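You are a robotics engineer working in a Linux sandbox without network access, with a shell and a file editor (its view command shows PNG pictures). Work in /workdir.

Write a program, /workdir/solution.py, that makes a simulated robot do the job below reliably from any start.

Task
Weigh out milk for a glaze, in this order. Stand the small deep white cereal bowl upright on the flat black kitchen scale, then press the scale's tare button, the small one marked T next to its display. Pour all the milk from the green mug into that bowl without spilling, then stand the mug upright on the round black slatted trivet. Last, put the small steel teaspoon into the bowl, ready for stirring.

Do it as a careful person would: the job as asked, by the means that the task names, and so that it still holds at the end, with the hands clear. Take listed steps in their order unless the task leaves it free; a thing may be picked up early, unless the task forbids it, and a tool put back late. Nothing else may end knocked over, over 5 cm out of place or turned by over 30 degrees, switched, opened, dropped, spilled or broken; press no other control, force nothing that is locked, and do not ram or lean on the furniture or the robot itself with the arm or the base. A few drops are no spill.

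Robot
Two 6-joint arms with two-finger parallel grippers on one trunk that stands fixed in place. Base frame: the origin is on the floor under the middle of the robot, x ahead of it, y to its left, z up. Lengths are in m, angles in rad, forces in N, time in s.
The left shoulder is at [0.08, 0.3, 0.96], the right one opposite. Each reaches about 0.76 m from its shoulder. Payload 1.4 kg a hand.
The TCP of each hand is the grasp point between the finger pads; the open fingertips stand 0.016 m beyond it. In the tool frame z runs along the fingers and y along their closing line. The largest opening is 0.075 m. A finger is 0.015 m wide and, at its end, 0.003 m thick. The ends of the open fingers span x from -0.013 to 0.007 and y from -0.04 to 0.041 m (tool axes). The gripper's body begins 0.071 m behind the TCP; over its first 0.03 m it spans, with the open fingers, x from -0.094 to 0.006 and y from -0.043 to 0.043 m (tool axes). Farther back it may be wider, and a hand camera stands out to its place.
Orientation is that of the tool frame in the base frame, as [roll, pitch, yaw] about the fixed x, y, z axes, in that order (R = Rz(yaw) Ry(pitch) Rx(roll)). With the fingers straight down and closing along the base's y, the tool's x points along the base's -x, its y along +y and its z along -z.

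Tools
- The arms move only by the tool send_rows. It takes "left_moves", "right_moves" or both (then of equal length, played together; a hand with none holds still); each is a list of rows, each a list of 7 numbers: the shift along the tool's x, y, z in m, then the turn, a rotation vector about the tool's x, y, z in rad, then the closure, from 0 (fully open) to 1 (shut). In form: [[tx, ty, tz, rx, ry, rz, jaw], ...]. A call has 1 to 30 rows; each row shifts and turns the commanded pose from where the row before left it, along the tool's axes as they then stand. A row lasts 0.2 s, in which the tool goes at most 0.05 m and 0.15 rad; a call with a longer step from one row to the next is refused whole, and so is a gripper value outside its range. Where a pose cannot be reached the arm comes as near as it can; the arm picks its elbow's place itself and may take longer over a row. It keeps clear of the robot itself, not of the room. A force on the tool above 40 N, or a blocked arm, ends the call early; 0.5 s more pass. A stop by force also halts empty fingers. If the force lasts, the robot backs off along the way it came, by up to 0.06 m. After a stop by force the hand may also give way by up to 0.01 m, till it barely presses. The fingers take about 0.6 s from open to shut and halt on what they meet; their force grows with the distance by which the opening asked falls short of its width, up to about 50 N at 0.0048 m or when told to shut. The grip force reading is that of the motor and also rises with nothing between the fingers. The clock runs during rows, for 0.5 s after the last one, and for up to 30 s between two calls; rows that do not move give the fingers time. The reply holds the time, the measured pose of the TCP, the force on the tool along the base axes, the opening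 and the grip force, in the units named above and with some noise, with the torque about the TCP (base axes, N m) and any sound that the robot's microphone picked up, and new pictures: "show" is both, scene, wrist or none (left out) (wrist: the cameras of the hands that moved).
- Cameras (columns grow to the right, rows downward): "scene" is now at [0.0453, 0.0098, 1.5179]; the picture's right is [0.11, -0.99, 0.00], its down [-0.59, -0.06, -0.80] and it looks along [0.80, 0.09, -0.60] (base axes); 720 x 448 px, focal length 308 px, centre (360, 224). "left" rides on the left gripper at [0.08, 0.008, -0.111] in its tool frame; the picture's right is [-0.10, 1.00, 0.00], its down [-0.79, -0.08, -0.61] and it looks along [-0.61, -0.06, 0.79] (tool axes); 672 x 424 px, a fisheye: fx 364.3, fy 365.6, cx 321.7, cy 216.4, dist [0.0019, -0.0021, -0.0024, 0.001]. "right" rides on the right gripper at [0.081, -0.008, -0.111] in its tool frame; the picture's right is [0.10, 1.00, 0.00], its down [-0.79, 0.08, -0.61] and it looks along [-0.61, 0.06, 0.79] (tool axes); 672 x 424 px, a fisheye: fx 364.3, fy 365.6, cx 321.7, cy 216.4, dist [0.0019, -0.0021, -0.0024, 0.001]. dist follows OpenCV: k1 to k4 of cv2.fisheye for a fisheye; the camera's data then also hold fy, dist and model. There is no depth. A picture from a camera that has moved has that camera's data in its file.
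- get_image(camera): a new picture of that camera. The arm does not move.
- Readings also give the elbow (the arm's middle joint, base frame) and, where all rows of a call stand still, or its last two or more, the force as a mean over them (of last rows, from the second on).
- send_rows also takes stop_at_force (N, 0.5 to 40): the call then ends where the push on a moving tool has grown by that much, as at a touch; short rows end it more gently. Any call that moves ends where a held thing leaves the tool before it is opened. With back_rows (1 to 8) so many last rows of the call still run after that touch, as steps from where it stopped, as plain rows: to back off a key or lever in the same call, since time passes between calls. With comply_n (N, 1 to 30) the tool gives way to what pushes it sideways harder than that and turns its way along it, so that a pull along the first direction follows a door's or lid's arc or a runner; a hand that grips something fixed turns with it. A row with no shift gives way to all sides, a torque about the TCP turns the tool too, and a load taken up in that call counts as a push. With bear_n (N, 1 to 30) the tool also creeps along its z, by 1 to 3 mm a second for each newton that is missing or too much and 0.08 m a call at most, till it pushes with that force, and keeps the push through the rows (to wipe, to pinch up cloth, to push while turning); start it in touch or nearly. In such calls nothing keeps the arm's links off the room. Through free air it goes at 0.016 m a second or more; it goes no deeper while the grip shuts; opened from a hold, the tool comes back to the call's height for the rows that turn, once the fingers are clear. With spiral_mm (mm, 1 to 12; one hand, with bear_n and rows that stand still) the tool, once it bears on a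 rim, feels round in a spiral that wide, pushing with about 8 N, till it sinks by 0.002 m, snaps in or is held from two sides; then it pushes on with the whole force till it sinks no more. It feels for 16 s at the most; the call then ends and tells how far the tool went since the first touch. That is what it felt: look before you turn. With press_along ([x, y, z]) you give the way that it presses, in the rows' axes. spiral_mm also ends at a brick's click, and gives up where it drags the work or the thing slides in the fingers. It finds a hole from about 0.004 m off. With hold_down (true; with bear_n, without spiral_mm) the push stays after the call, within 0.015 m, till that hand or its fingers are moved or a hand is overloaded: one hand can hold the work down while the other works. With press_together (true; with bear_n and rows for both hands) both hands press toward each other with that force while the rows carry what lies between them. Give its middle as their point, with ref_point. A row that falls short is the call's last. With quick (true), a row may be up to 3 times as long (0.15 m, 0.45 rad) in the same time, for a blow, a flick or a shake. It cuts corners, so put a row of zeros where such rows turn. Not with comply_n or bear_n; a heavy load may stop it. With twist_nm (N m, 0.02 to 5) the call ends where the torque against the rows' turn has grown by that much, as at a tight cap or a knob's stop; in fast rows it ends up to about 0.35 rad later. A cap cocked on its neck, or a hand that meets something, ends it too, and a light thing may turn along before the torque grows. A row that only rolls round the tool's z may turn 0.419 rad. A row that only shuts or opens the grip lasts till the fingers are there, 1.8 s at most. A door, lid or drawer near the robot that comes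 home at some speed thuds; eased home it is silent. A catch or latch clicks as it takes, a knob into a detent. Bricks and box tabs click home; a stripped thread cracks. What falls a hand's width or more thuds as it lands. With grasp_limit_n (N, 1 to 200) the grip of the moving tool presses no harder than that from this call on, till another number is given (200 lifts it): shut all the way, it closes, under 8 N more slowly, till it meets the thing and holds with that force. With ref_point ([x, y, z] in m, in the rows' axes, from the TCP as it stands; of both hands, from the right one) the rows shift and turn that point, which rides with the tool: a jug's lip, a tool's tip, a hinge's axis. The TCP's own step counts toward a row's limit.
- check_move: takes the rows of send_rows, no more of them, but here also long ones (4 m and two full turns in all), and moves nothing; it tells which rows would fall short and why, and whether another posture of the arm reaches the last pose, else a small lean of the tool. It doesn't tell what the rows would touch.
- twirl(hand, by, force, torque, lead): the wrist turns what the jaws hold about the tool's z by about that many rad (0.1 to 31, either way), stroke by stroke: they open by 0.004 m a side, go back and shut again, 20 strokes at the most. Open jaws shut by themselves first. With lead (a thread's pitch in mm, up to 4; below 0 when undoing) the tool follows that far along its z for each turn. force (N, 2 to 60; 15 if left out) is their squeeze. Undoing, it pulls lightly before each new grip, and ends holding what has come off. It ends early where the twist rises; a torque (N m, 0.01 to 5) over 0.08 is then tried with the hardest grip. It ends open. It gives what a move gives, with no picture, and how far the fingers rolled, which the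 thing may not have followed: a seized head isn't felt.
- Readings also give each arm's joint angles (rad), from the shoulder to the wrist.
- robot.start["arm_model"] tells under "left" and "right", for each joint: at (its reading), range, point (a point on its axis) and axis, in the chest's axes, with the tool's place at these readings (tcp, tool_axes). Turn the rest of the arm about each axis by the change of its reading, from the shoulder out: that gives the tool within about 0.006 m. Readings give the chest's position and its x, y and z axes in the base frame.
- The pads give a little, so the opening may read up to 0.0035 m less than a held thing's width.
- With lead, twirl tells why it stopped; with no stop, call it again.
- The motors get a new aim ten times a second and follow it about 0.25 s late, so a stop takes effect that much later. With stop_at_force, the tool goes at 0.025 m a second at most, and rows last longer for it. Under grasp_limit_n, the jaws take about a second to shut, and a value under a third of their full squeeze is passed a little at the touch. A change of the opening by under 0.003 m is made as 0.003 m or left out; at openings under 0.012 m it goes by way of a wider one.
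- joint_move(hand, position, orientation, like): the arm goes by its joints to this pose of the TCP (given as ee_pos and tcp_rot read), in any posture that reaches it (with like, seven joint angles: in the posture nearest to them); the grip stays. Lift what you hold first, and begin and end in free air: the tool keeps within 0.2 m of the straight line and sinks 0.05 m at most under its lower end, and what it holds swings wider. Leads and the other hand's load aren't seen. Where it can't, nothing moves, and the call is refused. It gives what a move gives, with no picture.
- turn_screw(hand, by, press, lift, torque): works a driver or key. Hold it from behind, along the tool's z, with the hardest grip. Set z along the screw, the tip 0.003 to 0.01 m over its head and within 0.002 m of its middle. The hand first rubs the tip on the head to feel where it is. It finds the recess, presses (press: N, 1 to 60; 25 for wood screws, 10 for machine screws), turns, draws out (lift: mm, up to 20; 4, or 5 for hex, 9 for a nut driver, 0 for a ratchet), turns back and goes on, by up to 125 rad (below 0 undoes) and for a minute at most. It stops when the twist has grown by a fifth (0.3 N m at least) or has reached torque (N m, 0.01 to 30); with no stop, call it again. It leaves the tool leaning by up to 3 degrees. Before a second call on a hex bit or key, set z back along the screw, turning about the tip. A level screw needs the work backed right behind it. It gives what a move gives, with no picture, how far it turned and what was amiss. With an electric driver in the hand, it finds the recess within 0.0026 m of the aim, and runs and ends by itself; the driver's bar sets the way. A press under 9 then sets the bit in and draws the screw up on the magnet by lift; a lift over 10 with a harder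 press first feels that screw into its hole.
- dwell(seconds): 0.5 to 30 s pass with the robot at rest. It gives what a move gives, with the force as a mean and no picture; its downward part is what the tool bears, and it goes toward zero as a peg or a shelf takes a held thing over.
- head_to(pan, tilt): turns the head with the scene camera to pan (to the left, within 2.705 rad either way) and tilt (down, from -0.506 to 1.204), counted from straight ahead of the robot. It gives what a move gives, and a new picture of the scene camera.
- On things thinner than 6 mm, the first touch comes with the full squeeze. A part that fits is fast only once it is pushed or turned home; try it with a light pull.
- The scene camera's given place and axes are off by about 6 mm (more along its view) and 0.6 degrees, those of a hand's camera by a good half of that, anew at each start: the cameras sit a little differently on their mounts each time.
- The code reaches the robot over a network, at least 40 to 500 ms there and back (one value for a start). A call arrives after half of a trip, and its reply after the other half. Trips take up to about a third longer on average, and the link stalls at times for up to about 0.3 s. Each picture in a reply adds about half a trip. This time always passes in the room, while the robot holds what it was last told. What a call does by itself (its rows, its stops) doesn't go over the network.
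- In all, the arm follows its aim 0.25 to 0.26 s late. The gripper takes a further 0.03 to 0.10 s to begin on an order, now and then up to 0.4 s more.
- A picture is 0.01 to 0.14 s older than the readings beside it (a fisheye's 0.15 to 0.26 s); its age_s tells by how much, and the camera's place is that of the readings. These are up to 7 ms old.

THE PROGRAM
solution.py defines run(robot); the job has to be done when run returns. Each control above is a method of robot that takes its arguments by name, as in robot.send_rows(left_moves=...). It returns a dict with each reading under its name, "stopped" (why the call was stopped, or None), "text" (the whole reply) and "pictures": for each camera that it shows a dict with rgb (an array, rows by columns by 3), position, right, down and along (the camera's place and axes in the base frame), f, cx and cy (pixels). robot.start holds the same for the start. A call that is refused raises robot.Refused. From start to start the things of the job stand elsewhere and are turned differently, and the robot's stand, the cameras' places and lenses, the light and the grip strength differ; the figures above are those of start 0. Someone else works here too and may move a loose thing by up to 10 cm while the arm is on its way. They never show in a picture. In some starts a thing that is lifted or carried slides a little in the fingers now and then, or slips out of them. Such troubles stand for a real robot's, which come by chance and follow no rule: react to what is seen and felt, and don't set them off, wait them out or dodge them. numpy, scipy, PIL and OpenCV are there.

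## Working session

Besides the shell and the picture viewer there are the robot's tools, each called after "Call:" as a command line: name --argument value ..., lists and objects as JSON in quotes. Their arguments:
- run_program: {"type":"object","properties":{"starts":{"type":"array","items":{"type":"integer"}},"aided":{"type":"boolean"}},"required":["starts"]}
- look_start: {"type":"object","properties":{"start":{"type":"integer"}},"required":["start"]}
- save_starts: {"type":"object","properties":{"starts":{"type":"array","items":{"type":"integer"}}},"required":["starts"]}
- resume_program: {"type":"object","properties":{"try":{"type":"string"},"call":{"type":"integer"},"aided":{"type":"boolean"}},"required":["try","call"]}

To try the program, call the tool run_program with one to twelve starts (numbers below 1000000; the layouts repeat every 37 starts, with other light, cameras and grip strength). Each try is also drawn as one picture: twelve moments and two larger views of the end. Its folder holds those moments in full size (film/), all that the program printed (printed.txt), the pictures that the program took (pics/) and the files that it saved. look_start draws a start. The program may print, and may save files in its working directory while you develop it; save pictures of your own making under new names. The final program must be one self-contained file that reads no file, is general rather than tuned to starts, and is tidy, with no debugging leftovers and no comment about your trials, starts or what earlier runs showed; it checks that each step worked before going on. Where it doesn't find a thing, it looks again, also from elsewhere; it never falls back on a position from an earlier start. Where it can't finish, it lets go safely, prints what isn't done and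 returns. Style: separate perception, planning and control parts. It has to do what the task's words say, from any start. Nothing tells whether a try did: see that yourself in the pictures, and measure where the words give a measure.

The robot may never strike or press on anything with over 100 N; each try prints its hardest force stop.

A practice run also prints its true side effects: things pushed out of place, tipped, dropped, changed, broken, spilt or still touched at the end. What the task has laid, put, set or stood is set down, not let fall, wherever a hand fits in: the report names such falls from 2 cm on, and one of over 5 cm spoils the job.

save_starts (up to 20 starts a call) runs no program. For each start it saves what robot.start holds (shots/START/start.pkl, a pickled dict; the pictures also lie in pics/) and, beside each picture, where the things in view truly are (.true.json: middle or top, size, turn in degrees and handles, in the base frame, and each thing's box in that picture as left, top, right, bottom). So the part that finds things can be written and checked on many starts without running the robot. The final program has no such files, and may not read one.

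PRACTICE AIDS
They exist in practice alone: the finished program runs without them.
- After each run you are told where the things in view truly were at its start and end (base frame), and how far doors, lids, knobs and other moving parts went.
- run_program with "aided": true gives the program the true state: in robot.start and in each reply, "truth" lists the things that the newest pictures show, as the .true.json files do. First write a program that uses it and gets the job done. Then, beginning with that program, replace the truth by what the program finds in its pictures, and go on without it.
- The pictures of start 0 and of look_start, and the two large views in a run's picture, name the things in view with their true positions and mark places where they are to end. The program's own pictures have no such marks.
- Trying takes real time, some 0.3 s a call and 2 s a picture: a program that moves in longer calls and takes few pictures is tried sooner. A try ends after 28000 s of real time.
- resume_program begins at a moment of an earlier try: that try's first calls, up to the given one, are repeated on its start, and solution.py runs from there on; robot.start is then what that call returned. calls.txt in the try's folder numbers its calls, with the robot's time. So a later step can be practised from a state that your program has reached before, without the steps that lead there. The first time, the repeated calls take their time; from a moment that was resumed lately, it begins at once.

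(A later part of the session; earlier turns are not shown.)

```bash
cd /workdir && cat src/a_base.py src/d_plan.py
```

```text
"""Weigh out milk for a glaze.

The left arm stands the bowl on the scale and presses tare. The right arm turns the mug until it can
take it by the handle, pours the milk and stands the mug on the trivet. The left arm then lays the
teaspoon into the bowl. Each step is checked, and begun afresh after a setback.

Parts: geometry, perception, planning, control, and the job that strings them together.
"""

from itertools import product

import cv2
import numpy as np
from scipy.spatial.transform import Rotation

rad = np.radians
UP = np.array([0.0, 0.0, 1.0])
SIDES = ("left", "right")
OUTLINED = ("scale", "trivet", "bowl", "mug")

# Sizes of the things (m). A thing's frame lies in the middle of its foot.
TABLE_Z = 0.88
BOWL_R, BOWL_H = 0.075, 0.068
BOWL_WALL = np.array([[0.030, 0.0], [0.053, 0.018], [0.063, 0.032], [0.070, 0.050], [0.075, 0.068]])
SCALE_W, SCALE_D, SCALE_H = 0.169, 0.2195, 0.018
DISPLAY_AT, DISPLAY_W, DISPLAY_D = np.array([0.0, -0.0856, SCALE_H]), 0.0604, 0.025
BUTTON = np.array([0.055, -0.0858, 0.021])
MUG_R, MUG_H = 0.039, 0.095
MUG_HANDLE = np.array([[0.043, 0, 0.077], [0.052, 0, 0.083], [0.061, 0, 0.080], [0.068, 0, 0.071],
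                       [0.072, 0, 0.058], [0.070, 0, 0.045], [0.064, 0, 0.034], [0.055, 0, 0.024],
                       [0.045, 0, 0.019]])
TRIVET_R, TRIVET_H = 0.090, 0.018
FOOT_R = {"bowl": 0.030, "mug": 0.036, "spoon": 0.0}
# Along the spoon, from the end of its handle to its tip: place, half width and height.
SPOON = 0.001 * np.array([[-70, 2, 2], [-62, 5, 2], [-40, 4.7, 3.5], [-20, 3.5, 7.5], [0, 2.5, 11], [18, 1.8, 13],
                          [24, 3, 12], [30, 10, 11], [38, 13.5, 10], [47, 14.5, 10], [56, 13, 10], [64, 9, 10],
                          [70, 2, 10]])

# The hand, in tool axes.
FULL_OPENING = 0.075
FINGER_EDGE = 0.001 * np.array([[3, 24.5, -50], [3, 21, -40], [3, 12.6, -20], [3, 8.6, -10], [3, 6.2, 0],
                                [3, 3.7, 14], [3, 2.5, 17.5], [2, 0, 17.5], [-13, 0, 12], [-23, 0, 0],
                                [-35, 0, -20], [-46, 0, -36], [-50, 0, -50]])


class Setback(Exception):
    """Something did not go as planned, and the step has to be begun afresh."""


# ======================================================================================
# Geometry
# ======================================================================================

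def norm(v):
    return float(np.linalg.norm(v))


def unit(v):
    return np.asarray(v, float) / norm(v)


def wrap(angle):
    return (angle + np.pi) % (2 * np.pi) - np.pi


def turn(vector):
    return Rotation.from_rotvec(vector).as_matrix()


def turn_of(matrix):
    return Rotation.from_matrix(matrix).as_rotvec()


def heading(angle):
    return np.array([np.cos(angle), np.sin(angle), 0.0])


def azimuth(v):
    return float(np.arctan2(v[1], v[0]))


def arc(radius, z, start, end, count, closed=False):
    a = np.linspace(start, end, count, endpoint=not closed)
    return np.column_stack([radius * np.cos(a), radius * np.sin(a), np.full(count, z)])


def circle(radius, z, count):
    return arc(radius, z, 0, 2 * np.pi, count, closed=True)


def spread(points, count, closed=True):
    """Evenly spaced points along a polyline."""
    points = np.vstack([points, points[:1]]) if closed else np.asarray(points)
    s = np.r_[0, np.cumsum(np.linalg.norm(np.diff(points, axis=0), axis=1))]
    t = (np.arange(count) + 0.5) / count * s[-1]
    return np.column_stack([np.interp(t, s, column) for column in points.T])


def rounded_rectangle(width, depth, corner, z):
    signs = [(1, 1), (-1, 1), (-1, -1), (1, -1)]
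    return np.vstack([arc(corner, z, k * np.pi / 2, (k + 1) * np.pi / 2, 7)
                      + [sx * (width / 2 - corner), sy * (depth / 2 - corner), 0]
                      for k, (sx, sy) in enumerate(signs)])


class Pose:
    """A rigid transform. Twists are six numbers in base axes: a turn, then a shift."""

    def __init__(self, p, R=None):
        self.p = np.array(p, float)
        self.R = np.eye(3) if R is None else np.array(R, float)

    def __matmul__(self, other):
        if isinstance(other, Pose):
            return Pose(self.p + self.R @ other.p, self.R @ other.R)
        return np.asarray(other) @ self.R.T + self.p

    def inverse(self):
        return Pose(-self.R.T @ self.p, self.R.T)

    def shifted(self, shift):
        return Pose(self.p + shift, self.R)

    def turned(self, vector, about):
        Q = turn(vector)
        return Pose(about + Q @ (self.p - about), Q @ self.R)

    def twisted(self, twist):
        return Pose(self.p + twist[3:], turn(twist[:3]) @ self.R)

    def twist_to(self, other):
        return np.r_[turn_of(other.R @ self.R.T), other.p - self.p]

    def toward(self, other, share):
        return self.twisted(share * self.twist_to(other))

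    @property
    def yaw(self):
        return azimuth(self.R[:, 0])

    @property
    def tilt(self):
        return float(np.arccos(np.clip(self.R[2, 2], -1, 1)))


def upright(p, yaw=0.0):
    return Pose(p, turn(UP * yaw))


def tool_at(p, bearing, pitch, roll=0.0, point=(0, 0, 0)):
    """The tool pose with `point` (tool axes) at p and the fingers along `bearing`, `pitch`
    below level. With no roll they close sideways and the camera hangs below them."""
    z = np.cos(pitch) * heading(bearing) - np.sin(pitch) * UP
    y = heading(bearing + np.pi / 2)
    R = np.column_stack([np.cross(y, z), y, z]) @ turn([0, 0, roll])
    return Pose(p - R @ np.asarray(point, float), R)


def distance_to(name, pose, points):
    """How far points lie outside a thing, taken as a simple solid."""
    if name == "handle":
        return np.linalg.norm(points[..., None, :] - pose @ MUG_HANDLE, axis=-1).min(-1) - 0.007
    x, y, z = np.moveaxis(pose.inverse() @ points, -1, 0)
    if name == "scale":
        aside, top = np.maximum(np.abs(x) - SCALE_W / 2, np.abs(y) - SCALE_D / 2), SCALE_H
    elif name == "bowl":
        aside, top = np.hypot(x, y) - np.interp(z, BOWL_WALL[:, 1], BOWL_WALL[:, 0]), BOWL_H
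    elif name == "trivet":
        aside, top = np.hypot(x, y) - TRIVET_R, TRIVET_H
    elif name == "mug":
        aside, top = np.hypot(x, y) - MUG_R, MUG_H
    else:
        aside, top = np.hypot(np.maximum(np.abs(x) - 0.056, 0), y) - SPOON[:, 1].max(), SPOON[:, 2].max()
    beyond = np.maximum(z - top, -z)
    return np.where((aside > 0) & (beyond > 0), np.hypot(aside, beyond), np.maximum(aside, beyond))


class Kinematics:
    """Closed-form model of one arm, with its measures taken from the robot's own arm model."""

    MOVING = [0, 1, 3, 4, 5, 6]

    def __init__(self, start, side):
        model = start["arm_model"][side]
        at, points, self.limits = (np.array(model[key])[self.MOVING] for key in ("at", "point", "range"))
        self.sign = 1 if side == "left" else -1
        self.base = np.array(start["chest position"]) + [points[0, 0], points[0, 1], points[1, 2]]
        upper, fore = points[2] - points[1], points[3] - points[2]
        self.offset = norm((points[1] - points[0])[:2])
        self.upper, self.fore = norm(upper), norm(fore)
        self.straight = at[2] - np.arccos(unit(upper) @ unit(fore))
        in_tool = (points - model["tcp"]) @ np.array(model["tool_axes"]).T
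        self.wrist = np.array([in_tool[5, 0], 0.0, in_tool[4, 2]])
        self.link = in_tool[4, 2] - in_tool[3, 2]
        self.home = at

    def chain(self, q):
        """Shoulder, elbow, wrist joint and wrist centre, then the tool's pose."""
        out = heading(-self.sign * q[0])
        pitch = q[1] + q[2] + q[3]

        def leaning(angle):
            return np.sin(angle) * out + np.cos(angle) * UP

        joints = self.base + np.cumsum([self.offset * out, self.upper * leaning(q[1]),
                                        self.fore * leaning(q[1] + q[2] - self.straight),
                                        self.link * leaning(pitch)], axis=0)
        swing, roll = self.sign * (q[4] - np.pi / 2), -self.sign * q[5]
        z = np.cos(swing) * leaning(pitch) + np.sin(swing) * np.array([-out[1], out[0], 0.0])
        x = leaning(pitch + np.pi / 2)
        y = np.cross(z, x)
        c, s = np.cos(roll), np.sin(roll)
        R = np.column_stack([c * x + s * y, c * y - s * x, z])
        return joints, Pose(joints[3] - R @ self.wrist, R)

    def pose(self, q):
        return self.chain(q)[1]

    def solve(self, pose):
        """The joint angles, and how much farther the arm could stretch (below 0: out of reach)."""
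        centre = pose @ self.wrist - self.base
        bearing = azimuth(centre)
        out, side = heading(bearing), heading(bearing + np.pi / 2)
        z = pose.R[:, 2]
        pitch = wrap(np.arctan2(z @ out, z[2]) - np.pi / 2) + np.pi / 2
        swing = np.arcsin(np.clip(z @ side, -1, 1))
        r = centre @ out - self.offset - self.link * np.sin(pitch)
        h = centre[2] - self.link * np.cos(pitch)
        span = np.hypot(r, h)
        bend = np.arccos(np.clip((span ** 2 - self.upper ** 2 - self.fore ** 2)
                                 / (2 * self.upper * self.fore), -1, 1))
        lift = np.arctan2(r, h) - np.arctan2(self.fore * np.sin(bend), self.upper + self.fore * np.cos(bend))
        x = np.cos(pitch) * out - np.sin(pitch) * UP
        roll = np.arctan2(z @ np.cross(x, pose.R[:, 0]), pose.R[:, 0] @ x)
        q = np.array([-self.sign * bearing, lift, bend + self.straight, pitch - lift - bend - self.straight,
                      np.pi / 2 + self.sign * swing, -self.sign * roll])
        return q, self.upper + self.fore - span

    def room(self, q):
        """The least angle that is left to a joint's end."""
        return min(np.min(q - self.limits[:, 0]), np.min(self.limits[:, 1] - q))

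    def jacobian(self, q):
        joints, tool = self.chain(q)
        out = heading(-self.sign * q[0])
        side = np.array([-out[1], out[0], 0.0])
        pitch = q[1] + q[2] + q[3]
        axes = np.array([-self.sign * UP, side, side, side,
                         self.sign * (np.sin(pitch) * UP - np.cos(pitch) * out), -self.sign * tool.R[:, 2]])
        origins = np.vstack([self.base, joints, joints[3]])
        return np.vstack([axes.T, np.cross(axes, tool.p - origins).T])

    def bearing(self, p):
        return azimuth(p - self.base)

    def distance(self, p):
        return norm((p - self.base)[:2])


def read_pose(reply, side):
    return Pose(reply[side + "_ee_pos"], Rotation.from_euler("xyz", reply[side + "_tcp_rot"]).as_matrix())


def read_joints(reply, side):
    return np.array(reply[side + "_joint angles"])[Kinematics.MOVING]


# ======================================================================================
# Planning
# ======================================================================================

# Near full stretch an arm swings and jerks, so it keeps some of its length in hand: this much with a load,
# this much without one, and this much where a thing cannot be reached otherwise.
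LOADED_SLACK, FREE_SLACK, LEAST_SLACK = 0.02, 0.011, 0.005


def hand_spheres(opening):
    """Spheres (x, y, z, radius in tool axes) that outline a hand."""
    finger = np.array([[-0.003, 0.002, 0.013, 0.004], [-0.001, 0.003, 0.0, 0.004], [-0.017, 0.003, 0.0, 0.004],
                       [-0.003, 0.007, -0.02, 0.007], [-0.028, 0.006, -0.02, 0.007], [-0.046, 0.008, -0.034, 0.008],
                       [-0.008, 0.013, -0.052, 0.013], [-0.036, 0.012, -0.052, 0.013], [-0.062, 0.012, -0.052, 0.013],
                       [-0.083, 0.012, -0.058, 0.013]]) + [0, opening / 2, 0, 0]
    body = [[x, y, -0.086, 0.015] for x in (-0.08, -0.044, -0.008) for y in (-0.035, 0.0, 0.035)]
    camera = [[0.088, -0.012, -0.12, 0.016], [0.088, 0.012, -0.12, 0.016], [0.05, 0, -0.117, 0.01]]
    wrist = [[-0.044, 0, z, 0.038] for z in (-0.13, -0.17, -0.2)]
    return np.vstack([finger, finger * [1, -1, 1, 1], body, camera, wrist])


def thing_spheres(name, pose, swell=0.0):
    """Spheres that outline a thing at a pose."""
    if name == "spoon":
        return np.column_stack([pose @ (SPOON * [1, 0, 1]), SPOON[:, 1] + swell])
    rings = BOWL_WALL if name == "bowl" else [(MUG_R, z) for z in np.linspace(0, MUG_H, 9)]
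    points = pose @ np.vstack([circle(radius, z, 16) for radius, z in rings])
    return np.column_stack([points, np.full(len(points), swell)])


def stood_off(pose, share=1.0):
    """The pose from which the fingers come in to a grasp, or that share of the way to it."""
    return pose.shifted(share * (0.012 * UP - 0.042 * pose.R[:, 2]))


class Planner:
    """Tells which poses one arm can take, how much room the hand has there, and how it gets there."""

    def __init__(self, side, belief):
        self.side, self.belief, self.kinematics = side, belief, belief.kinematics[side]

    def pose_at(self, q):
        read = self.kinematics.pose(q)
        return read.twisted(self.belief.hand_errors(self.side, q, read.R) @ self.belief.mean)

    def joints(self, pose):
        """The motor angles that truly put the hand at this pose, and the stretch that is left."""
        q, slack = self.kinematics.solve(pose)
        for _ in range(2 if slack > -0.04 else 0):
            error = self.belief.hand_errors(self.side, q, pose.R) @ self.belief.mean
            q, slack = self.kinematics.solve(pose.twisted(-error))
        return q, slack

    def wrist_room(self, q):
        """How much farther the wrist can bend down. One that is bent farther than it reads stops well short."""
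        offset = self.belief.mean[self.belief.block[self.side]][3]
        return self.kinematics.limits[3, 1] - 3 * max(offset, 0) - q[3]

    def margin(self, pose):
        """About how far the pose lies inside the arm's range (m)."""
        q, slack = self.joints(pose)
        return min(slack, 0.15 * (min(self.kinematics.room(q), self.wrist_room(q)) - 0.03))

    def forearm_room(self, pose):
        """How far the wrist end of the forearm stays above the table and the flat things on it."""
        return self.kinematics.chain(self.joints(pose)[0])[0][2, 2] - TABLE_Z - 0.07

    def pulled_in(self, pose, slack=FREE_SLACK):
        """The pose, drawn level toward the shoulder and tipped up as far as the arm's length and its wrist ask."""
        for _ in range(5):
            q, spare = self.joints(pose)
            missing, overbent = max(slack - spare, 0), max(0.04 - self.wrist_room(q), 0)
            if missing < 1e-4 and overbent < 1e-3:
                break
            out = heading(self.kinematics.bearing(pose @ self.kinematics.wrist))
            pose = pose.turned(0.35 * overbent * np.cross(out, UP), pose.p).shifted(-missing * out)
        return pose

    def clearance(self, pose, spheres, ignore=()):
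        return float(np.min(self.belief.gaps(pose @ spheres[:, :3], ignore) - spheres[:, 3]))

    def route(self, start, goal, opening, level=False):
        """Poses by way of which the hand and its load get to the goal clear of everything: along
        straight lines where the load has to stay level, else by the joints."""
< truncated lines 352-436 >
...ean, flare=rad(18), depth=0.027, wall=0.004):
    """The pose, in the bowl's frame, that pinches its wall at an angle round it, leaning along the rim."""
    out = heading(around)
    down, along = -np.sin(flare) * out - np.cos(flare) * UP, np.sign(lean) * np.cross(UP, out)
    cos, sin = np.cos(lean), abs(np.sin(lean))
    x, z = sin * down - cos * along, cos * down + sin * along
    R = np.column_stack([x, np.cross(z, x), z])
    chord = depth * sin / cos + 0.015 * cos
    radius = (BOWL_R + np.sqrt((BOWL_R - wall) ** 2 - (chord / 2) ** 2)) / 2
    corner = BOWL_H * UP + radius * out + depth * down + (depth * sin / cos - chord / 2) * along
    return Pose(corner - R @ [0.003, 0, 0.017], R)


def plan_bowl_grasp(plan, spot):
    """The most upright pinch, in the bowl's frame, with which the arm also reaches the spot."""
    bowl = plan.belief.thing("bowl")
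    bearing = plan.kinematics.bearing(bowl.p)
    placed_at = upright(spot, bowl.yaw + plan.kinematics.bearing(spot) - bearing)
    choices = product((10, 20, 30, 37, 44, 50, 56, 62), (0, 20, 35, 50, 65, 80), (1, -1))
    grasps = (rim_pinch(bearing - bowl.yaw + np.pi + sign * rad(aside), sign * rad(lean)) for lean, aside, sign in choices)

    def margin_of(grasp):
        poses = bowl @ grasp, placed_at @ grasp, placed_at.shifted(0.02 * UP) @ grasp, stood_off(bowl @ grasp)
        room = min(plan.clearance(pose, hand_spheres(BOWL_OPENING), ["bowl"]) for pose in poses[:2])
        return min(room - 0.002, *map(plan.margin, poses))

    return first_fitting(grasps, margin_of, FREE_SLACK, "carry the bowl to the scale")


def plan_press(plans):
    """The side of the arm that is to press the tare button, and the pose, in the scale's frame, at
    which its shut fingers just touch it."""
    scale = plans[0].belief.thing("scale")
    button = scale @ BUTTON
    choices = product((54, 50, 46), plans, (0, 15, -15, 30, -30), (-80, 80))
    presses = ((plan, tool_at(button, plan.kinematics.bearing(button) + rad(swing), rad(pitch), rad(roll), FINGERTIP))
               for pitch, plan, swing, roll in choices)

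    def margin_of(press):
        plan, pose = press
        room = plan.clearance(pose, hand_spheres(0.0), ["scale", "table"])
        return min(room, plan.margin(pose.shifted(0.015 * UP)) + 0.005)

    plan, pose = first_fitting(presses, margin_of, 0.016, "reach the tare button")
    return plan.side, scale.inverse() @ pose


# ---- the mug

MUG_OPENING = 0.045
HANDLE_PITCHES = rad([27, 30, 24, 35])
# Pinches of the wall, from the firmest to the one that reaches farthest: pitch, and how far the tips pass the axis.
PINCHES = [(rad(28), 0.005), (rad(22), 0.005), (rad(17), 0.005), (rad(15), 0.0), (rad(13), -0.005),
           (rad(13), -0.009), (rad(13), -0.013)]


def handle_grasp(pitch):
    """The pose, in the mug's frame, that takes it by the handle. The fingertips stand against its wall
    under the handle's upper root, which keeps it from pivoting, and the camera stays off the table."""
    return tool_at(np.array([0.057, 0, max(0.051, 0.025 + 0.088 * np.cos(pitch) - 0.12 * np.sin(pitch))]), np.pi, pitch)


def wall_pinch(bearing, side, pitch, ahead):
    """The pose, in the mug's frame, that pinches its wall just under the rim, on its left (1) or right (-1)."""
    corner = (MUG_H - 0.004 - 0.015 * pitch) * UP + turn(UP * bearing) @ [ahead, side * (MUG_R - 0.004), 0]
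    return tool_at(corner, bearing, pitch, point=(0.003, 0, 0.017))


def room_at_mug(plan, pose):
    """The room that the hand has to take a pose at the mug, and to come in to it."""
    room = plan.margin(pose) + 0.003
    for stage in (pose, stood_off(pose)) if room > 0 else ():
        room = min(room, plan.clearance(stage, hand_spheres(MUG_OPENING), ["mug", "handle"]))
    return room


def plan_handle_grasp(plan, mug):
    """A grasp by the handle for the mug at this pose, or None."""
    if np.cos(mug.yaw - plan.kinematics.bearing(mug.p)) > -0.2:
        return None
    return next((grasp for grasp in map(handle_grasp, HANDLE_PITCHES) if room_at_mug(plan, mug @ grasp) > 0.007), None)


def mug_places(plan):
    """Free places near the mug that lie amid the other things, and so on the table."""
    belief, mug = plan.belief, plan.belief.thing("mug")
    feet = [belief.thing(name) @ circle(radius, 0, 12) for name, radius in
            (("scale", SCALE_W / 2), ("trivet", TRIVET_R), ("mug", MUG_R), ("spoon", 0.015)) if name in belief.resting()]
    hull = cv2.convexHull(np.vstack(feet)[:, :2].astype(np.float32))
    out = heading(plan.kinematics.bearing(mug.p))
    places = [mug.p - back * out + aside * np.cross(UP, out)
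              for back, aside in product(np.arange(0, 0.16, 0.025), np.arange(-0.075, 0.08, 0.025))]

    def free(place):
        way = mug.p + np.linspace(0, 1, 9)[:, None] * (place - mug.p) + 0.012 * UP
        gaps = plan.belief.gaps(way, ["mug", "handle", "table"]) - MUG_R
        inside = cv2.pointPolygonTest(hull, place[:2].tolist(), True)
        return gaps.min() >= min(gaps[0] - 0.001, 0.012) and gaps[-1] > 0.012 and inside > MUG_R

    return [mug.p] + [place for place in places if norm(place - mug.p) > 0.001 and free(place)]


def plan_mug_turn(plan):
    """The next pinch (in the mug's frame) and the pose to slide the mug to with it, on the shortest
    way to a mug whose handle can be taken. Angles are counted in steps from the handle."""
    mug, step, steps = plan.belief.thing("mug"), rad(10), np.arange(36)
    handle = np.column_stack([MUG_HANDLE[1:-1], np.full(len(MUG_HANDLE) - 2, 0.007)])

    def clears_handle(k, side):
        return np.abs(wrap(k * step + side * np.pi / 2)) > rad(55)

    def room(place, k, side, pinch):
        return room_at_mug(plan, upright(place, mug.yaw) @ wall_pinch(k * step, side, *pinch))

    def facing(place):
        return steps[np.cos(mug.yaw + steps * step - plan.kinematics.bearing(place)) > 0.2]

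    def handle_is_free(pose):
        return plan.clearance(pose, handle, ["mug", "handle", "table"]) > 0.004

    def effort_left(place):
        """For each turn of the mug, the number of pinches that it would still need at this place."""
        poses = [upright(place, mug.yaw + k * step) for k in steps]
        fits = np.array([plan_handle_grasp(plan, pose) is not None for pose in poses])
        effort = np.where(fits, 0.15 * sum(~np.roll(fits, shift) for shift in (-2, -1, 1, 2)), np.inf)
        ways = {side: [k for k in facing(place) if room(place, k, side, PINCHES[1]) > 0.013] for side in (1, -1)}
        for _, side in product(range(4 if all(map(handle_is_free, poses)) else 0), ways):
            for a, b in product(ways[side], repeat=2):
                effort = np.minimum(effort, np.where(clears_handle(a - steps, side), 1, np.inf) + np.roll(effort, a - b))
        return effort

    def slides_freely(pinch, goal, least):
        poses = (mug.toward(goal, share) for share in np.linspace(1, 0, 9)[:-1])
        return all(room_at_mug(plan, pose @ pinch) > least and handle_is_free(pose) for pose in poses)

    picks = [(wall_pinch(a * step, side, *pinch), rank, min(room(mug.p, a, side, pinch), 0.012))
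             for a, side, (rank, pinch) in product(facing(mug.p), (1, -1), enumerate(PINCHES)) if clears_handle(a, side)]
    least = min(0.008, max(spare for _, _, spare in picks) - 0.001)
    options = []
    for place in mug_places(plan):
        effort, way = effort_left(place), norm(place - mug.p)
        for (pinch, rank, spare), k in product(picks, range(-14, 15)):
            if spare > max(least, -0.005) and np.isfinite(effort[k]) and (k or way):
                cost = effort[k] + 1.5 * way + 0.01 * abs(k) + 0.15 * rank - 50 * spare
                options.append((cost, pinch, spare, upright(place, mug.yaw + k * step)))
    for _, pinch, spare, goal in sorted(options, key=lambda option: option[0]):
        if slides_freely(pinch, goal, spare - 0.002):
            return pinch, goal
    raise Setback("there is no way to turn the mug's handle toward the hand")


class Pour:
    """A way to tip the mug to the left over the bowl. The lip moves in over the rim as the mug
    tips, and stays as low as the room between mug and bowl allows."""

    READY, TOP = rad(45), rad(116)
    TILTS, BACK = rad([0, 20, 40, 70, 116]), [0.105, 0.07, 0.045, 0.035, 0.015]
    HEIGHTS = np.arange(0.02, 0.13, 0.004)

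    def __init__(self, plan, in_hand):
        self.plan, self.in_hand = plan, in_hand
        self.margin, self.short, self.lip, self.ways = -np.inf, 0.0, 0.0, (0.0, 0.0)
        for short in (0.0, 0.01, 0.02, 0.03):
            for lip in rad([-90, -80, -100, -70, -110, -60]):
                margins, ways = zip(*(self.best_way(tilt, short, lip) for tilt in (self.READY, self.TOP)))
                if min(margins) > self.margin + 0.001:
                    self.margin, self.short, self.lip, self.ways = min(margins), short, lip, ways
            if self.margin > 0.008:
                break

    def best_way(self, tilt, short, lip):
        """The margin of reach at one tilt, and the direction of pouring that gives it."""
        def margin_of(way):
            pose = self.pose_for(tilt, short, lip, way)
            rooms = self.plan.margin(pose), self.plan.joints(pose)[1] - LOADED_SLACK + 0.005, self.plan.forearm_room(pose)
            return min(*rooms, 0.015) - 0.002 * abs(way - np.pi / 2)

        return max((margin_of(way), way) for way in rad(np.arange(45, 136, 15)))

    def pose_for(self, tilt, short, lip, way):
        bowl = self.plan.belief.thing("bowl")
        bearing = self.plan.kinematics.bearing(bowl.p)
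        toward = heading(bearing + way)
        R = turn(np.cross(UP, toward) * tilt) @ turn(UP * (bearing + way - lip))
        at = bowl.p + BOWL_H * UP - np.interp(tilt, self.TILTS, self.BACK) * toward - short * heading(bearing)
        pose = Pose(at - R @ (MUG_R * heading(lip) + MUG_H * UP), R) @ self.in_hand.inverse()
        spheres = np.vstack([hand_spheres(0.014), thing_spheres("mug", self.in_hand, 0.006)])
        points = pose @ spheres[:, :3] + self.HEIGHTS[:, None, None] * UP
        room = np.min(self.plan.belief.gaps(points, ["mug", "handle", "spoon"]) - spheres[:, 3], axis=1)
        return pose.shifted(np.interp(0.012, np.maximum.accumulate(room), self.HEIGHTS) * UP)

    def pose(self, tilt):
        """The hand's pose at a tilt, for the mug as it now sits in the fingers."""
        self.in_hand = self.plan.belief.in_hand("mug")
        short = self.short + np.interp(tilt, [0.0, self.READY], [0.035, 0.0])
        return self.pose_for(tilt, short, self.lip, np.interp(tilt, [self.READY, self.TOP], self.ways))


# ---- the spoon

SPOON_OPENING = 0.023
SPOON_RELEASE = 0.02
SPOON_HELD_AT = 0.007
FINGER_END = np.array([[-0.008, 0.0, 0.018], [0.007, 0.0, 0.018]])


def plan_spoon_turn(plan):
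    """The pose to turn the spoon to first, or None. One that points away from the arm can only be
    taken the wrong way round for laying it into the bowl."""
    spoon = plan.belief.thing("spoon")
    bearing, spheres = plan.kinematics.bearing(spoon.p), thing_spheres("spoon", upright(np.zeros(3)))
    if np.cos(spoon.yaw - bearing) < np.cos(rad(44)):
        return None
    yaws = sorted(bearing + rad([-75, -60, 60, 75]), key=lambda yaw: abs(wrap(yaw - spoon.yaw)))
    poses = (upright(spoon.p, yaw) for yaw in yaws)
    return first_fitting(poses, lambda pose: plan.clearance(pose, spheres, ["spoon", "table"]), 0.015, "turn the spoon")


def plan_spoon_grasp(plan):
    """The pose, in the spoon's frame, that has the shut fingers' ends on the table under its arched handle.
    The finger toward the robot should be the higher one and close to the spoon, or it may catch on the
    table's edge."""
    spoon, turned = plan.belief.thing("spoon"), plan_spoon_turn(plan)
    safe_side, place = 8 * np.sin(spoon.yaw), np.array([SPOON_HELD_AT, -0.002 * np.sin(spoon.yaw), 0.0])
    straight_down = np.diag([-1, 1, -1] if turned else [1, -1, -1])
    choices = sorted(product(range(-28, 29, 8), range(-32, 33, 4), range(-24, 25, 4)),
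                     key=lambda c: 0.7 * abs(c[0] - 12) + abs(c[1] - safe_side) + 0.7 * abs(c[2]))
    turns = (turn(UP * rad(skew)) @ turn([rad(aside), 0, 0]) @ turn([0, -rad(lean), 0]) @ straight_down
             for lean, aside, skew in choices)
    grasps = (Pose(place - np.r_[0.011 * R[:2, 2], min(FINGER_END @ R[2])], R) for R in turns)

    def room(pose):
        clearance = plan.clearance(pose, hand_spheres(SPOON_OPENING), ["spoon", "table"])
        return min(clearance, plan.margin(pose) - 0.002, plan.margin(pose.shifted(0.01 * UP)))

    return first_fitting(grasps, lambda grasp: min(room(pose @ grasp) for pose in filter(None, (spoon, turned))),
                         0.006, "take the spoon")


def spoon_outlooks(plan):
    """Free poses from which the whole spoon shows. They are much like the grasp, so the hand errs alike in both."""
    spoon, grasp = plan.belief.thing("spoon"), plan_spoon_grasp(plan)
    poses = (plan.pulled_in(spoon @ grasp.shifted([ahead * np.sign(grasp.R[0, 0]), 0, height]))
             for ahead, height in ((0.04, 0.045), (0.02, 0.07), (0.04, 0.1)))
    return [pose for pose in poses if plan.clearance(pose, hand_spheres(FULL_OPENING)) > 0.012]


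def plan_spoon_rest(plan):
    """The hand's pose, in the bowl's frame, at which the held spoon lies as flat in the bowl as the fingers allow."""
    bowl, in_hand = plan.belief.thing("bowl"), plan.belief.in_hand("spoon")
    bearing, shaft = plan.kinematics.bearing(bowl.p), spread(SPOON * [1, 0, 1], 40, closed=False)
    wall = bowl @ np.vstack([circle(radius - 0.002, z, 72) for radius, z in [*spread(BOWL_WALL[2:], 6, False), BOWL_WALL[-1]]])
    hand, options = hand_spheres(SPOON_RELEASE), []
    for swing, pitch, roll in product(range(-45, 46, 15), range(0, 56, 6), range(-105, 106, 5)):
        pose = tool_at(bowl.p + 0.013 * UP, bearing + rad(swing), rad(pitch), rad(roll), in_hand @ shaft[-1])
        along = (pose @ in_hand).R[:, 0]
        slope = np.arctan2(-along[2], norm(along[:2]))
        for past in (0.02, 0.01, 0.0, -0.01) if rad(32) < slope < rad(60) else ():
            options.append((slope - 4 * past + 0.1 * abs(rad(swing)), pose.shifted(past * unit(along * [1, 1, 0]))))

    def off_wall(points):
        return np.linalg.norm(points[:, None] - wall, axis=-1).min(1) - 0.002

    def margin_of(pose):
        room = min(plan.margin(pose), plan.margin(pose.shifted(0.05 * UP)) + 0.01)
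        for stage in (pose, pose.shifted(-0.015 * pose.R[:, 2])) if room > 0 else ():
            room = min(room, np.min(off_wall(stage @ hand[:, :3]) - hand[:, 3]), plan.clearance(stage, hand, ["bowl"]))
        return min(room, off_wall(pose @ in_hand @ shaft).min() + 0.003) if room > 0 else room

    poses = (pose for _, pose in sorted(options, key=lambda option: option[0]))
    return bowl.inverse() @ first_fitting(poses, margin_of, 0.008, "lay the spoon into the bowl")
```

```bash
cd /workdir && cat src/f_job.py
```

```text
# ======================================================================================
# The job
# ======================================================================================

class Job:
    """The steps of the job. Each starts from what is seen and held, so it can be begun afresh."""

    TRIES = 8
    WORKPLACE = (0.42, 0.92, -0.55, 0.65)
    HEAD_POSES = ((0.05, 0.78), (0.35, 0.66), (-0.25, 0.66))
    HELD_BETWEEN = {"bowl": (0.003, 0.018), "mug": (0.007, 0.02), "spoon": (0.0006, 0.011)}
    LONGEST_SLIDE = 0.024
    POURING_RATE = rad(25)
    ZERO_WIDTH = 0.535

    def __init__(self, robot):
        self.link = Link(robot)
        self.belief = Belief(self.link)
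        self.left, self.right = self.arms = [Arm(side, self.link, self.belief) for side in SIDES]
        self.taken_from = {}

    # ---- looking

    def snap(self, source):
        """Take a picture. Those of the hands come late, so the arm first has to be at rest for a while."""
        if source in SIDES:
            self.link.call("dwell", seconds=0.6)
        self.link.call("get_image", camera=source)
        return self.belief.take(source)

    def outlooks(self):
        """Pictures of the table from one place after another."""
        for pan, tilt in self.HEAD_POSES:
            self.link.call("head_to", pan=pan, tilt=tilt)
            yield self.belief.take("scene")
        self.link.call("head_to", pan=self.HEAD_POSES[0][0], tilt=self.HEAD_POSES[0][1])
        for arm in self.arms:
            if not self.belief.carried(arm.side):
                arm.travel(tool_at(arm.kinematics.base + [0.34, -0.12 * arm.kinematics.sign, 0.1], 0.0, rad(68)))
                yield self.snap(arm.side)
                arm.park()

    def survey(self, *needed):
        """Look over the table until the things that are needed have been seen. Whatever has been
        moved is searched for near its last place first."""
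        belief, seen = self.belief, set(self.belief.carrier)
        for picture in self.outlooks():
            supports = belief.update(picture)
            for name in (*OUTLINED, "spoon"):
                if name in seen or (supports.get(name) or 0) >= belief.SUPPORTED:
                    seen.add(name)
                elif name in needed or supports.get(name) is not None:
                    near = [region_round(belief.thing(name).p, 0.14)] if belief.knows(name) else []
                    if any(belief.locate(picture, name, region) for region in near + [self.WORKPLACE]):
                        seen.add(name)
            if seen.issuperset(needed):
                return
        raise Setback("cannot find the " + " and the ".join(sorted(set(needed) - seen)))

    def look(self, arm, *needed, fingers=False):
        """Correct the belief by a picture from the hand, and by one from the head if it holds something.
        A thing that is needed and has been moved is searched for; if it has gone far, plans are void."""
        belief, load = self.belief, self.belief.carried(arm.side)
        if load:
            self.check_hold(arm)
        pictures = [self.snap(arm.side)]
        if fingers:
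            belief.fit_fingers(pictures[0])
        supports = [belief.update(pictures[0])]
        if load and needed:
            pictures.append(self.snap("scene"))
            supports.append(belief.update(pictures[1]))
        for name in needed:
            shown, place = [support[name] for support in supports if support[name] is not None], belief.thing(name).p
            if shown and max(shown) < belief.SUPPORTED:
                found = any(belief.locate(picture, name, region_round(place, 0.12)) for picture in pictures)
                if not found or norm(belief.thing(name).p - place) > 0.025:
                    raise Setback(f"the {name} is not where it was")
        return pictures[0]

    def view(self, arm, name, pitch, swing=0, roll=0, point=(0, 0, 0)):
        """Look at a point of a thing from close by (angles in degrees)."""
        arm.travel(arm.plan.viewpoint(self.belief.thing(name) @ point, rad(pitch), rad(swing), rad(roll)))
        return self.look(arm, name, fingers=True)

    def scale_shows_zero(self, arm):
        """Read the display with a free hand's camera, and take that hand away again."""
        for pitch, swing, roll in ((68, 0, 0), (50, -15, 60), (50, 15, -60)):
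            width = display_width(self.belief, self.view(arm, "scale", pitch, swing, roll, DISPLAY_AT))
            if width is not None:
                arm.park()
                return width < self.ZERO_WIDTH
        raise Setback("cannot read the scale's display")

    def spoon_lies_in_bowl(self):
        arm = self.left
        shows = any(steel_in_bowl(self.belief, self.view(arm, "bowl", *outlook, point=(0, 0, 0.05))) > 0.008
                    for outlook in ((50, -20, 70), (50, 20, -70)))
        arm.park()
        return shows

    def find_handle(self, arm):
        """Look at the mug from several sides until it is plain where its handle points."""
        votes = 0
        for count, outlook in enumerate(((45, 30, -75), (45, -30, 75), (55, 0, 0), (35, 50, -75), (35, -50, 75))):
            votes = votes + handle_votes(self.belief, self.view(arm, "mug", *outlook, point=(0, 0, 0.04)))
            if count and handle_yaw(votes) is not None:
                return self.belief.turn_to("mug", handle_yaw(votes))
        raise Setback("cannot see the mug's handle")

    def stands_on(self, name, base, within):
        pose = self.belief.thing(name)
        offset = pose.p - self.belief.thing(base).p
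        return name in self.belief.resting() and pose.tilt < rad(8) and norm(offset[:2]) < within and offset[2] > 0.01

    # ---- handling

    def holds(self, arm):
        load = self.belief.carried(arm.side)
        return load is not None and self.HELD_BETWEEN[load][0] < arm.opening < self.HELD_BETWEEN[load][1]

    def holds_well(self, arm):
        return self.holds(arm) and self.belief.slide(self.belief.carried(arm.side)) < self.LONGEST_SLIDE

    def check_hold(self, arm):
        if not self.holds(arm):
            raise Setback(f"the {self.belief.carried(arm.side)} is not in the fingers")

    def reach_for(self, arm, name, grasp, opening):
        """Bring the fingers round a thing, by a grasp that is given in the thing's frame, and half shut them."""
        def goal(share):
            return stood_off(self.belief.thing(name) @ grasp, share)

        arm.open(opening)
        arm.travel(goal(1.0))
        arm.settle(arm.plan.pulled_in(goal(1.0)), 0.005)
        self.look(arm, name)
        arm.line(goal(0.22), speed=0.04)
        arm.settle(goal(0.22))
        self.look(arm, name)
        arm.line(goal(0.0), speed=0.015)
        arm.settle(goal(0.0), 0.0015)
        for share in (0.67, 0.45):
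            arm.grip(share * opening)

    def lift(self, arm, name, weight):
        """Shut the fingers on a thing and raise it a little."""
        self.taken_from[name] = pose = self.belief.thing(name)
        arm.grip(0.0)
        self.belief.put(name, pose, arm.side)
        self.check_hold(arm)
        arm.expect_load(pose.p + 0.04 * UP)
        raised = arm.plan.pulled_in(arm.aimed.shifted(0.035 * UP), LOADED_SLACK if weight else FREE_SLACK)
        arm.line(raised, speed=0.025, weight=weight)
        self.check_hold(arm)

    def set_down(self, arm, name, spot, *base):
        """Stand the held thing on a spot, which is given as a function of the belief."""
        self.look(arm, *base)
        arm.carry(plan_set_down(arm.plan, name, spot()).shifted(0.02 * UP))
        self.look(arm, *base)
        goal = plan_set_down(arm.plan, name, spot())
        arm.line(goal.shifted(0.008 * UP), speed=0.03)
        arm.line(goal.shifted(-0.003 * UP), speed=0.015)
        self.let_go(arm)
        self.withdraw(arm)

    def put_back(self, arm):
        load = self.belief.carried(arm.side)
        self.set_down(arm, load, lambda: self.taken_from[load].p)

    def let_go(self, arm):
        """Hand the load over to what lies under it, and open the fingers."""
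        load = self.belief.carried(arm.side)
        if load:
            pose = self.belief.thing(load)
            self.belief.put(load, upright(np.r_[pose.p[:2], self.belief.height_under(pose.p)], pose.yaw))
        if arm.weight:
            arm.bear(0.0)
        arm.grip(arm.opened)

    def withdraw(self, arm):
        arm.line(stood_off(arm.aimed), speed=0.03)
        arm.park()
        arm.open(FULL_OPENING)

    def slide(self, arm, name, goal):
        """Shut the fingers on a thing, slide it to a pose with its weight taken off the table, and let go."""
        pose, hand = self.belief.thing(name), arm.aimed
        arm.grip(0.0, force=35)
        if arm.opening > 0.002:
            arm.expect_load(pose.p + 0.04 * UP)
            arm.bear(2.3)
            arm.follow(lambda share: pose.toward(goal, share) @ pose.inverse() @ hand, 0.035, 0.28)
        self.belief.put(name, goal if arm.opening > 0.002 else pose)
        self.let_go(arm)

    def take_mug(self):
        """Take the mug by its handle, after turning it as often as that asks."""
        arm = self.right
        for _ in range(7):
            self.find_handle(arm)
            mug = self.belief.thing("mug")
            grasp = plan_handle_grasp(arm.plan, mug)
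            if grasp:
                self.reach_for(arm, "mug", grasp, MUG_OPENING)
                if self.belief.locate(self.snap(arm.side), "mug", region_round(mug.p, 0.05)):
                    self.belief.turn_to("mug", azimuth(arm.pose.p - self.belief.thing("mug").p))
                return self.lift(arm, "mug", 3.7)
            pinch, goal = plan_mug_turn(arm.plan)
            self.reach_for(arm, "mug", pinch, MUG_OPENING)
            self.slide(arm, "mug", goal)
            arm.line(stood_off(arm.aimed), speed=0.03)
            arm.anchor()
        raise Setback("the mug's handle does not come round")

    def reach_for_spoon(self, arm):
        """Bring the fingers round the spoon's neck, which arches clear of the table. A spoon that has
        been in the fingers before may lie on its back, so they then go right down."""
        belief = self.belief
        for outlook in spoon_outlooks(arm.plan):
            arm.travel(outlook)
            if belief.locate(self.look(arm, fingers=True), "spoon", region_round(belief.thing("spoon").p, 0.075)):
                break
        else:
            raise Setback("the spoon is not where it was")
        grasp = belief.thing("spoon") @ plan_spoon_grasp(arm.plan)
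        arm.open(SPOON_OPENING)
        for height, speed in ((0.022, 0.05), (0.01, 0.015), (-0.001 if "spoon" in self.taken_from else 0.002, 0.015)):
            arm.line(grasp.shifted(height * UP), speed)
            arm.settle(grasp.shifted(height * UP))

    def take_spoon(self):
        """Take the spoon, after turning it if it points the wrong way."""
        arm = self.left
        for _ in range(3):
            self.survey("spoon", "bowl")
            self.reach_for_spoon(arm)
            goal = plan_spoon_turn(arm.plan)
            if goal is None:
                return self.lift(arm, "spoon", 0.0)
            self.slide(arm, "spoon", goal)
            self.withdraw(arm)
        raise Setback("the spoon does not come round")

    # ---- the steps

    def stand_bowl(self):
        arm = self.left
        if not self.holds(arm):
            self.survey(*OUTLINED, "spoon")
            if self.stands_on("bowl", "scale", 0.045):
                return
            self.view(arm, "scale", 60)
            self.view(arm, "bowl", 65, -15, -50)
            self.reach_for(arm, "bowl", plan_bowl_grasp(arm.plan, bowl_spot(self.belief)), BOWL_OPENING)
            self.lift(arm, "bowl", 3.0)
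        self.set_down(arm, "bowl", lambda: bowl_spot(self.belief), "scale")
        self.survey("bowl", "scale")
        if not self.stands_on("bowl", "scale", 0.045):
            raise Setback("the bowl does not stand on the scale")

    def press_tare(self):
        side, press = plan_press([arm.plan for arm in self.arms])
        arm = self.arms[SIDES.index(side)]

        def above(height):
            return (self.belief.thing("scale") @ press).shifted(height * UP)

        self.view(arm, "scale", 55, 0, -60, DISPLAY_AT)
        arm.open(0.0)
        arm.travel(stood_off(above(0.01), 0.7))
        self.look(arm, "scale")
        arm.line(above(0.012), speed=0.03)
        arm.settle(above(0.012))
        self.look(arm, "scale")
        arm.settle(above(0.01))
        self.link.sounds.clear()
        arm.line(above(-0.003), speed=0.02)
        arm.expect_load(arm.aimed @ FINGERTIP)
        for force in (1.5, 3.0, 4.5):
            if not any("click" in sound for sound in self.link.sounds):
                arm.bear(-force)
        arm.line(stood_off(above(0.003)), speed=0.03, weight=0.0)
        if not self.scale_shows_zero(arm):
            raise Setback("the scale does not show zero")
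        arm.open(FULL_OPENING)

    def pour_milk(self):
        arm = self.right
        if self.holds(arm) and not self.holds_well(arm):
            self.put_back(arm)
        if not self.holds(arm):
            self.survey("bowl", "mug")
            self.take_mug()

        def check_grasp(*needed):
            self.look(arm, *needed)
            if not self.holds_well(arm):
                raise Setback("the mug has slid too far in the fingers")

        def tip(start, end, turn_rate, poured=0.0):
            arm.follow(lambda share: pour.pose(start + share * (end - start)), 0.15 * turn_rate + 0.01, turn_rate,
                       weight=arm.weigh() - poured)

        check_grasp("bowl")
        pour = Pour(arm.plan, self.belief.in_hand("mug"))
        arm.carry(pour.pose(0.0))
        check_grasp("bowl")
        for start, end in ((0.0, Pour.READY / 2), (Pour.READY / 2, Pour.READY)):
            tip(start, end, 0.25)
            check_grasp("bowl")
        # A slow trickle would run down the outside of the mug, so the milk goes out in one sweep.
        tip(Pour.READY, Pour.TOP, self.POURING_RATE, poured=0.6)
        self.link.call("dwell", seconds=3.0)
        self.look(arm)
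        emptied = self.belief.thing("mug").tilt > rad(105)
        tip(Pour.TOP, 0.0, 0.5)
        arm.carry(plan_set_down(arm.plan, "mug", self.taken_from["mug"].p).shifted(0.025 * UP))
        if self.scale_shows_zero(self.left) or not emptied:
            raise Setback("the milk has not all gone into the bowl")

    def stand_mug(self):
        arm = self.right
        if not self.holds(arm):
            self.survey("mug", "trivet")
            if self.stands_on("mug", "trivet", 0.04):
                return
            self.take_mug()
        self.set_down(arm, "mug", lambda: self.belief.thing("trivet") @ (TRIVET_H * UP), "trivet")
        self.survey("mug", "trivet")
        if not self.stands_on("mug", "trivet", 0.04):
            raise Setback("the mug does not stand on the trivet")

    def lay_spoon(self):
        arm = self.left
        if not self.holds(arm):
            if "spoon" in self.taken_from and self.spoon_lies_in_bowl():
                return
            self.take_spoon()
        rest = plan_spoon_rest(arm.plan)

        def above(height):
            return (self.belief.thing("bowl") @ rest).shifted(height * UP)

        arm.travel(above(0.075), speed=0.1)
        self.look(arm, "bowl")
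        arm.line(arm.plan.pulled_in(above(0.028)), speed=0.04)
        arm.settle(arm.plan.pulled_in(above(0.028)), 0.003)
        self.look(arm, "bowl")
        arm.line(above(0.0), speed=0.02)
        arm.open(SPOON_RELEASE)
        self.belief.forget("spoon")
        arm.line(arm.aimed.shifted(-0.04 * arm.aimed.R[:, 2]), speed=0.02)
        if not self.spoon_lies_in_bowl():
            raise Setback("the spoon does not lie in the bowl")

    # ---- going through with it

    def recover(self):
        """Raise full hands a little, take empty ones out of the way, and see how things now stand."""
        halted, self.link.halted = self.link.halted, False
        for arm in self.arms:
            if self.belief.carried(arm.side) and arm.weight and not self.holds(arm):
                arm.lose_load()
            if halted:
                arm.catch_up()
        for arm in self.arms:
            if self.holds(arm) and halted:
                arm.line(arm.aimed.shifted(0.025 * UP), speed=0.03)
                arm.anchor()
            elif not self.holds(arm) and not arm.parked:
                self.let_go(arm)
                self.withdraw(arm)
        self.survey()

    def attempt(self, step):
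        """Try a step until it has worked; returns whether it has."""
        for count in range(self.TRIES):
            try:
                if count:
                    self.recover()
                step()
                return True
            except Setback as setback:
                print(f"Setback: {setback}.")
        return False

    def put_all_back(self):
        for arm in filter(self.holds, self.arms):
            self.put_back(arm)

    def put_all_down(self):
        """Lower whatever is still held onto what lies under it, and take the hands away."""
        for arm in filter(self.holds, self.arms):
            load = self.belief.carried(arm.side)
            gap = self.belief.gaps(thing_spheres(load, self.belief.thing(load))[:, :3]).min()
            arm.line(arm.aimed.shifted(-max(gap, 0.0) * UP), speed=0.02)
            self.let_go(arm)
        self.recover()

    def begin(self):
        for arm in self.arms:
            arm.park()

    def do(self):
        steps = [("move the arms out of view", self.begin),
                 ("stand the bowl on the scale", self.stand_bowl),
                 ("press tare", self.press_tare),
                 ("pour the milk into the bowl", self.pour_milk),
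                 ("stand the mug on the trivet", self.stand_mug),
                 ("put the teaspoon into the bowl", self.lay_spoon)]
        while steps and self.attempt(steps[0][1]):
            steps.pop(0)
        if steps:
            self.attempt(self.recover)
            self.attempt(self.put_all_back)
            self.attempt(self.put_all_down)
            print("Not done: " + "; ".join(name for name, _ in steps) + ".")


def run(robot):
    Job(robot).do()
```

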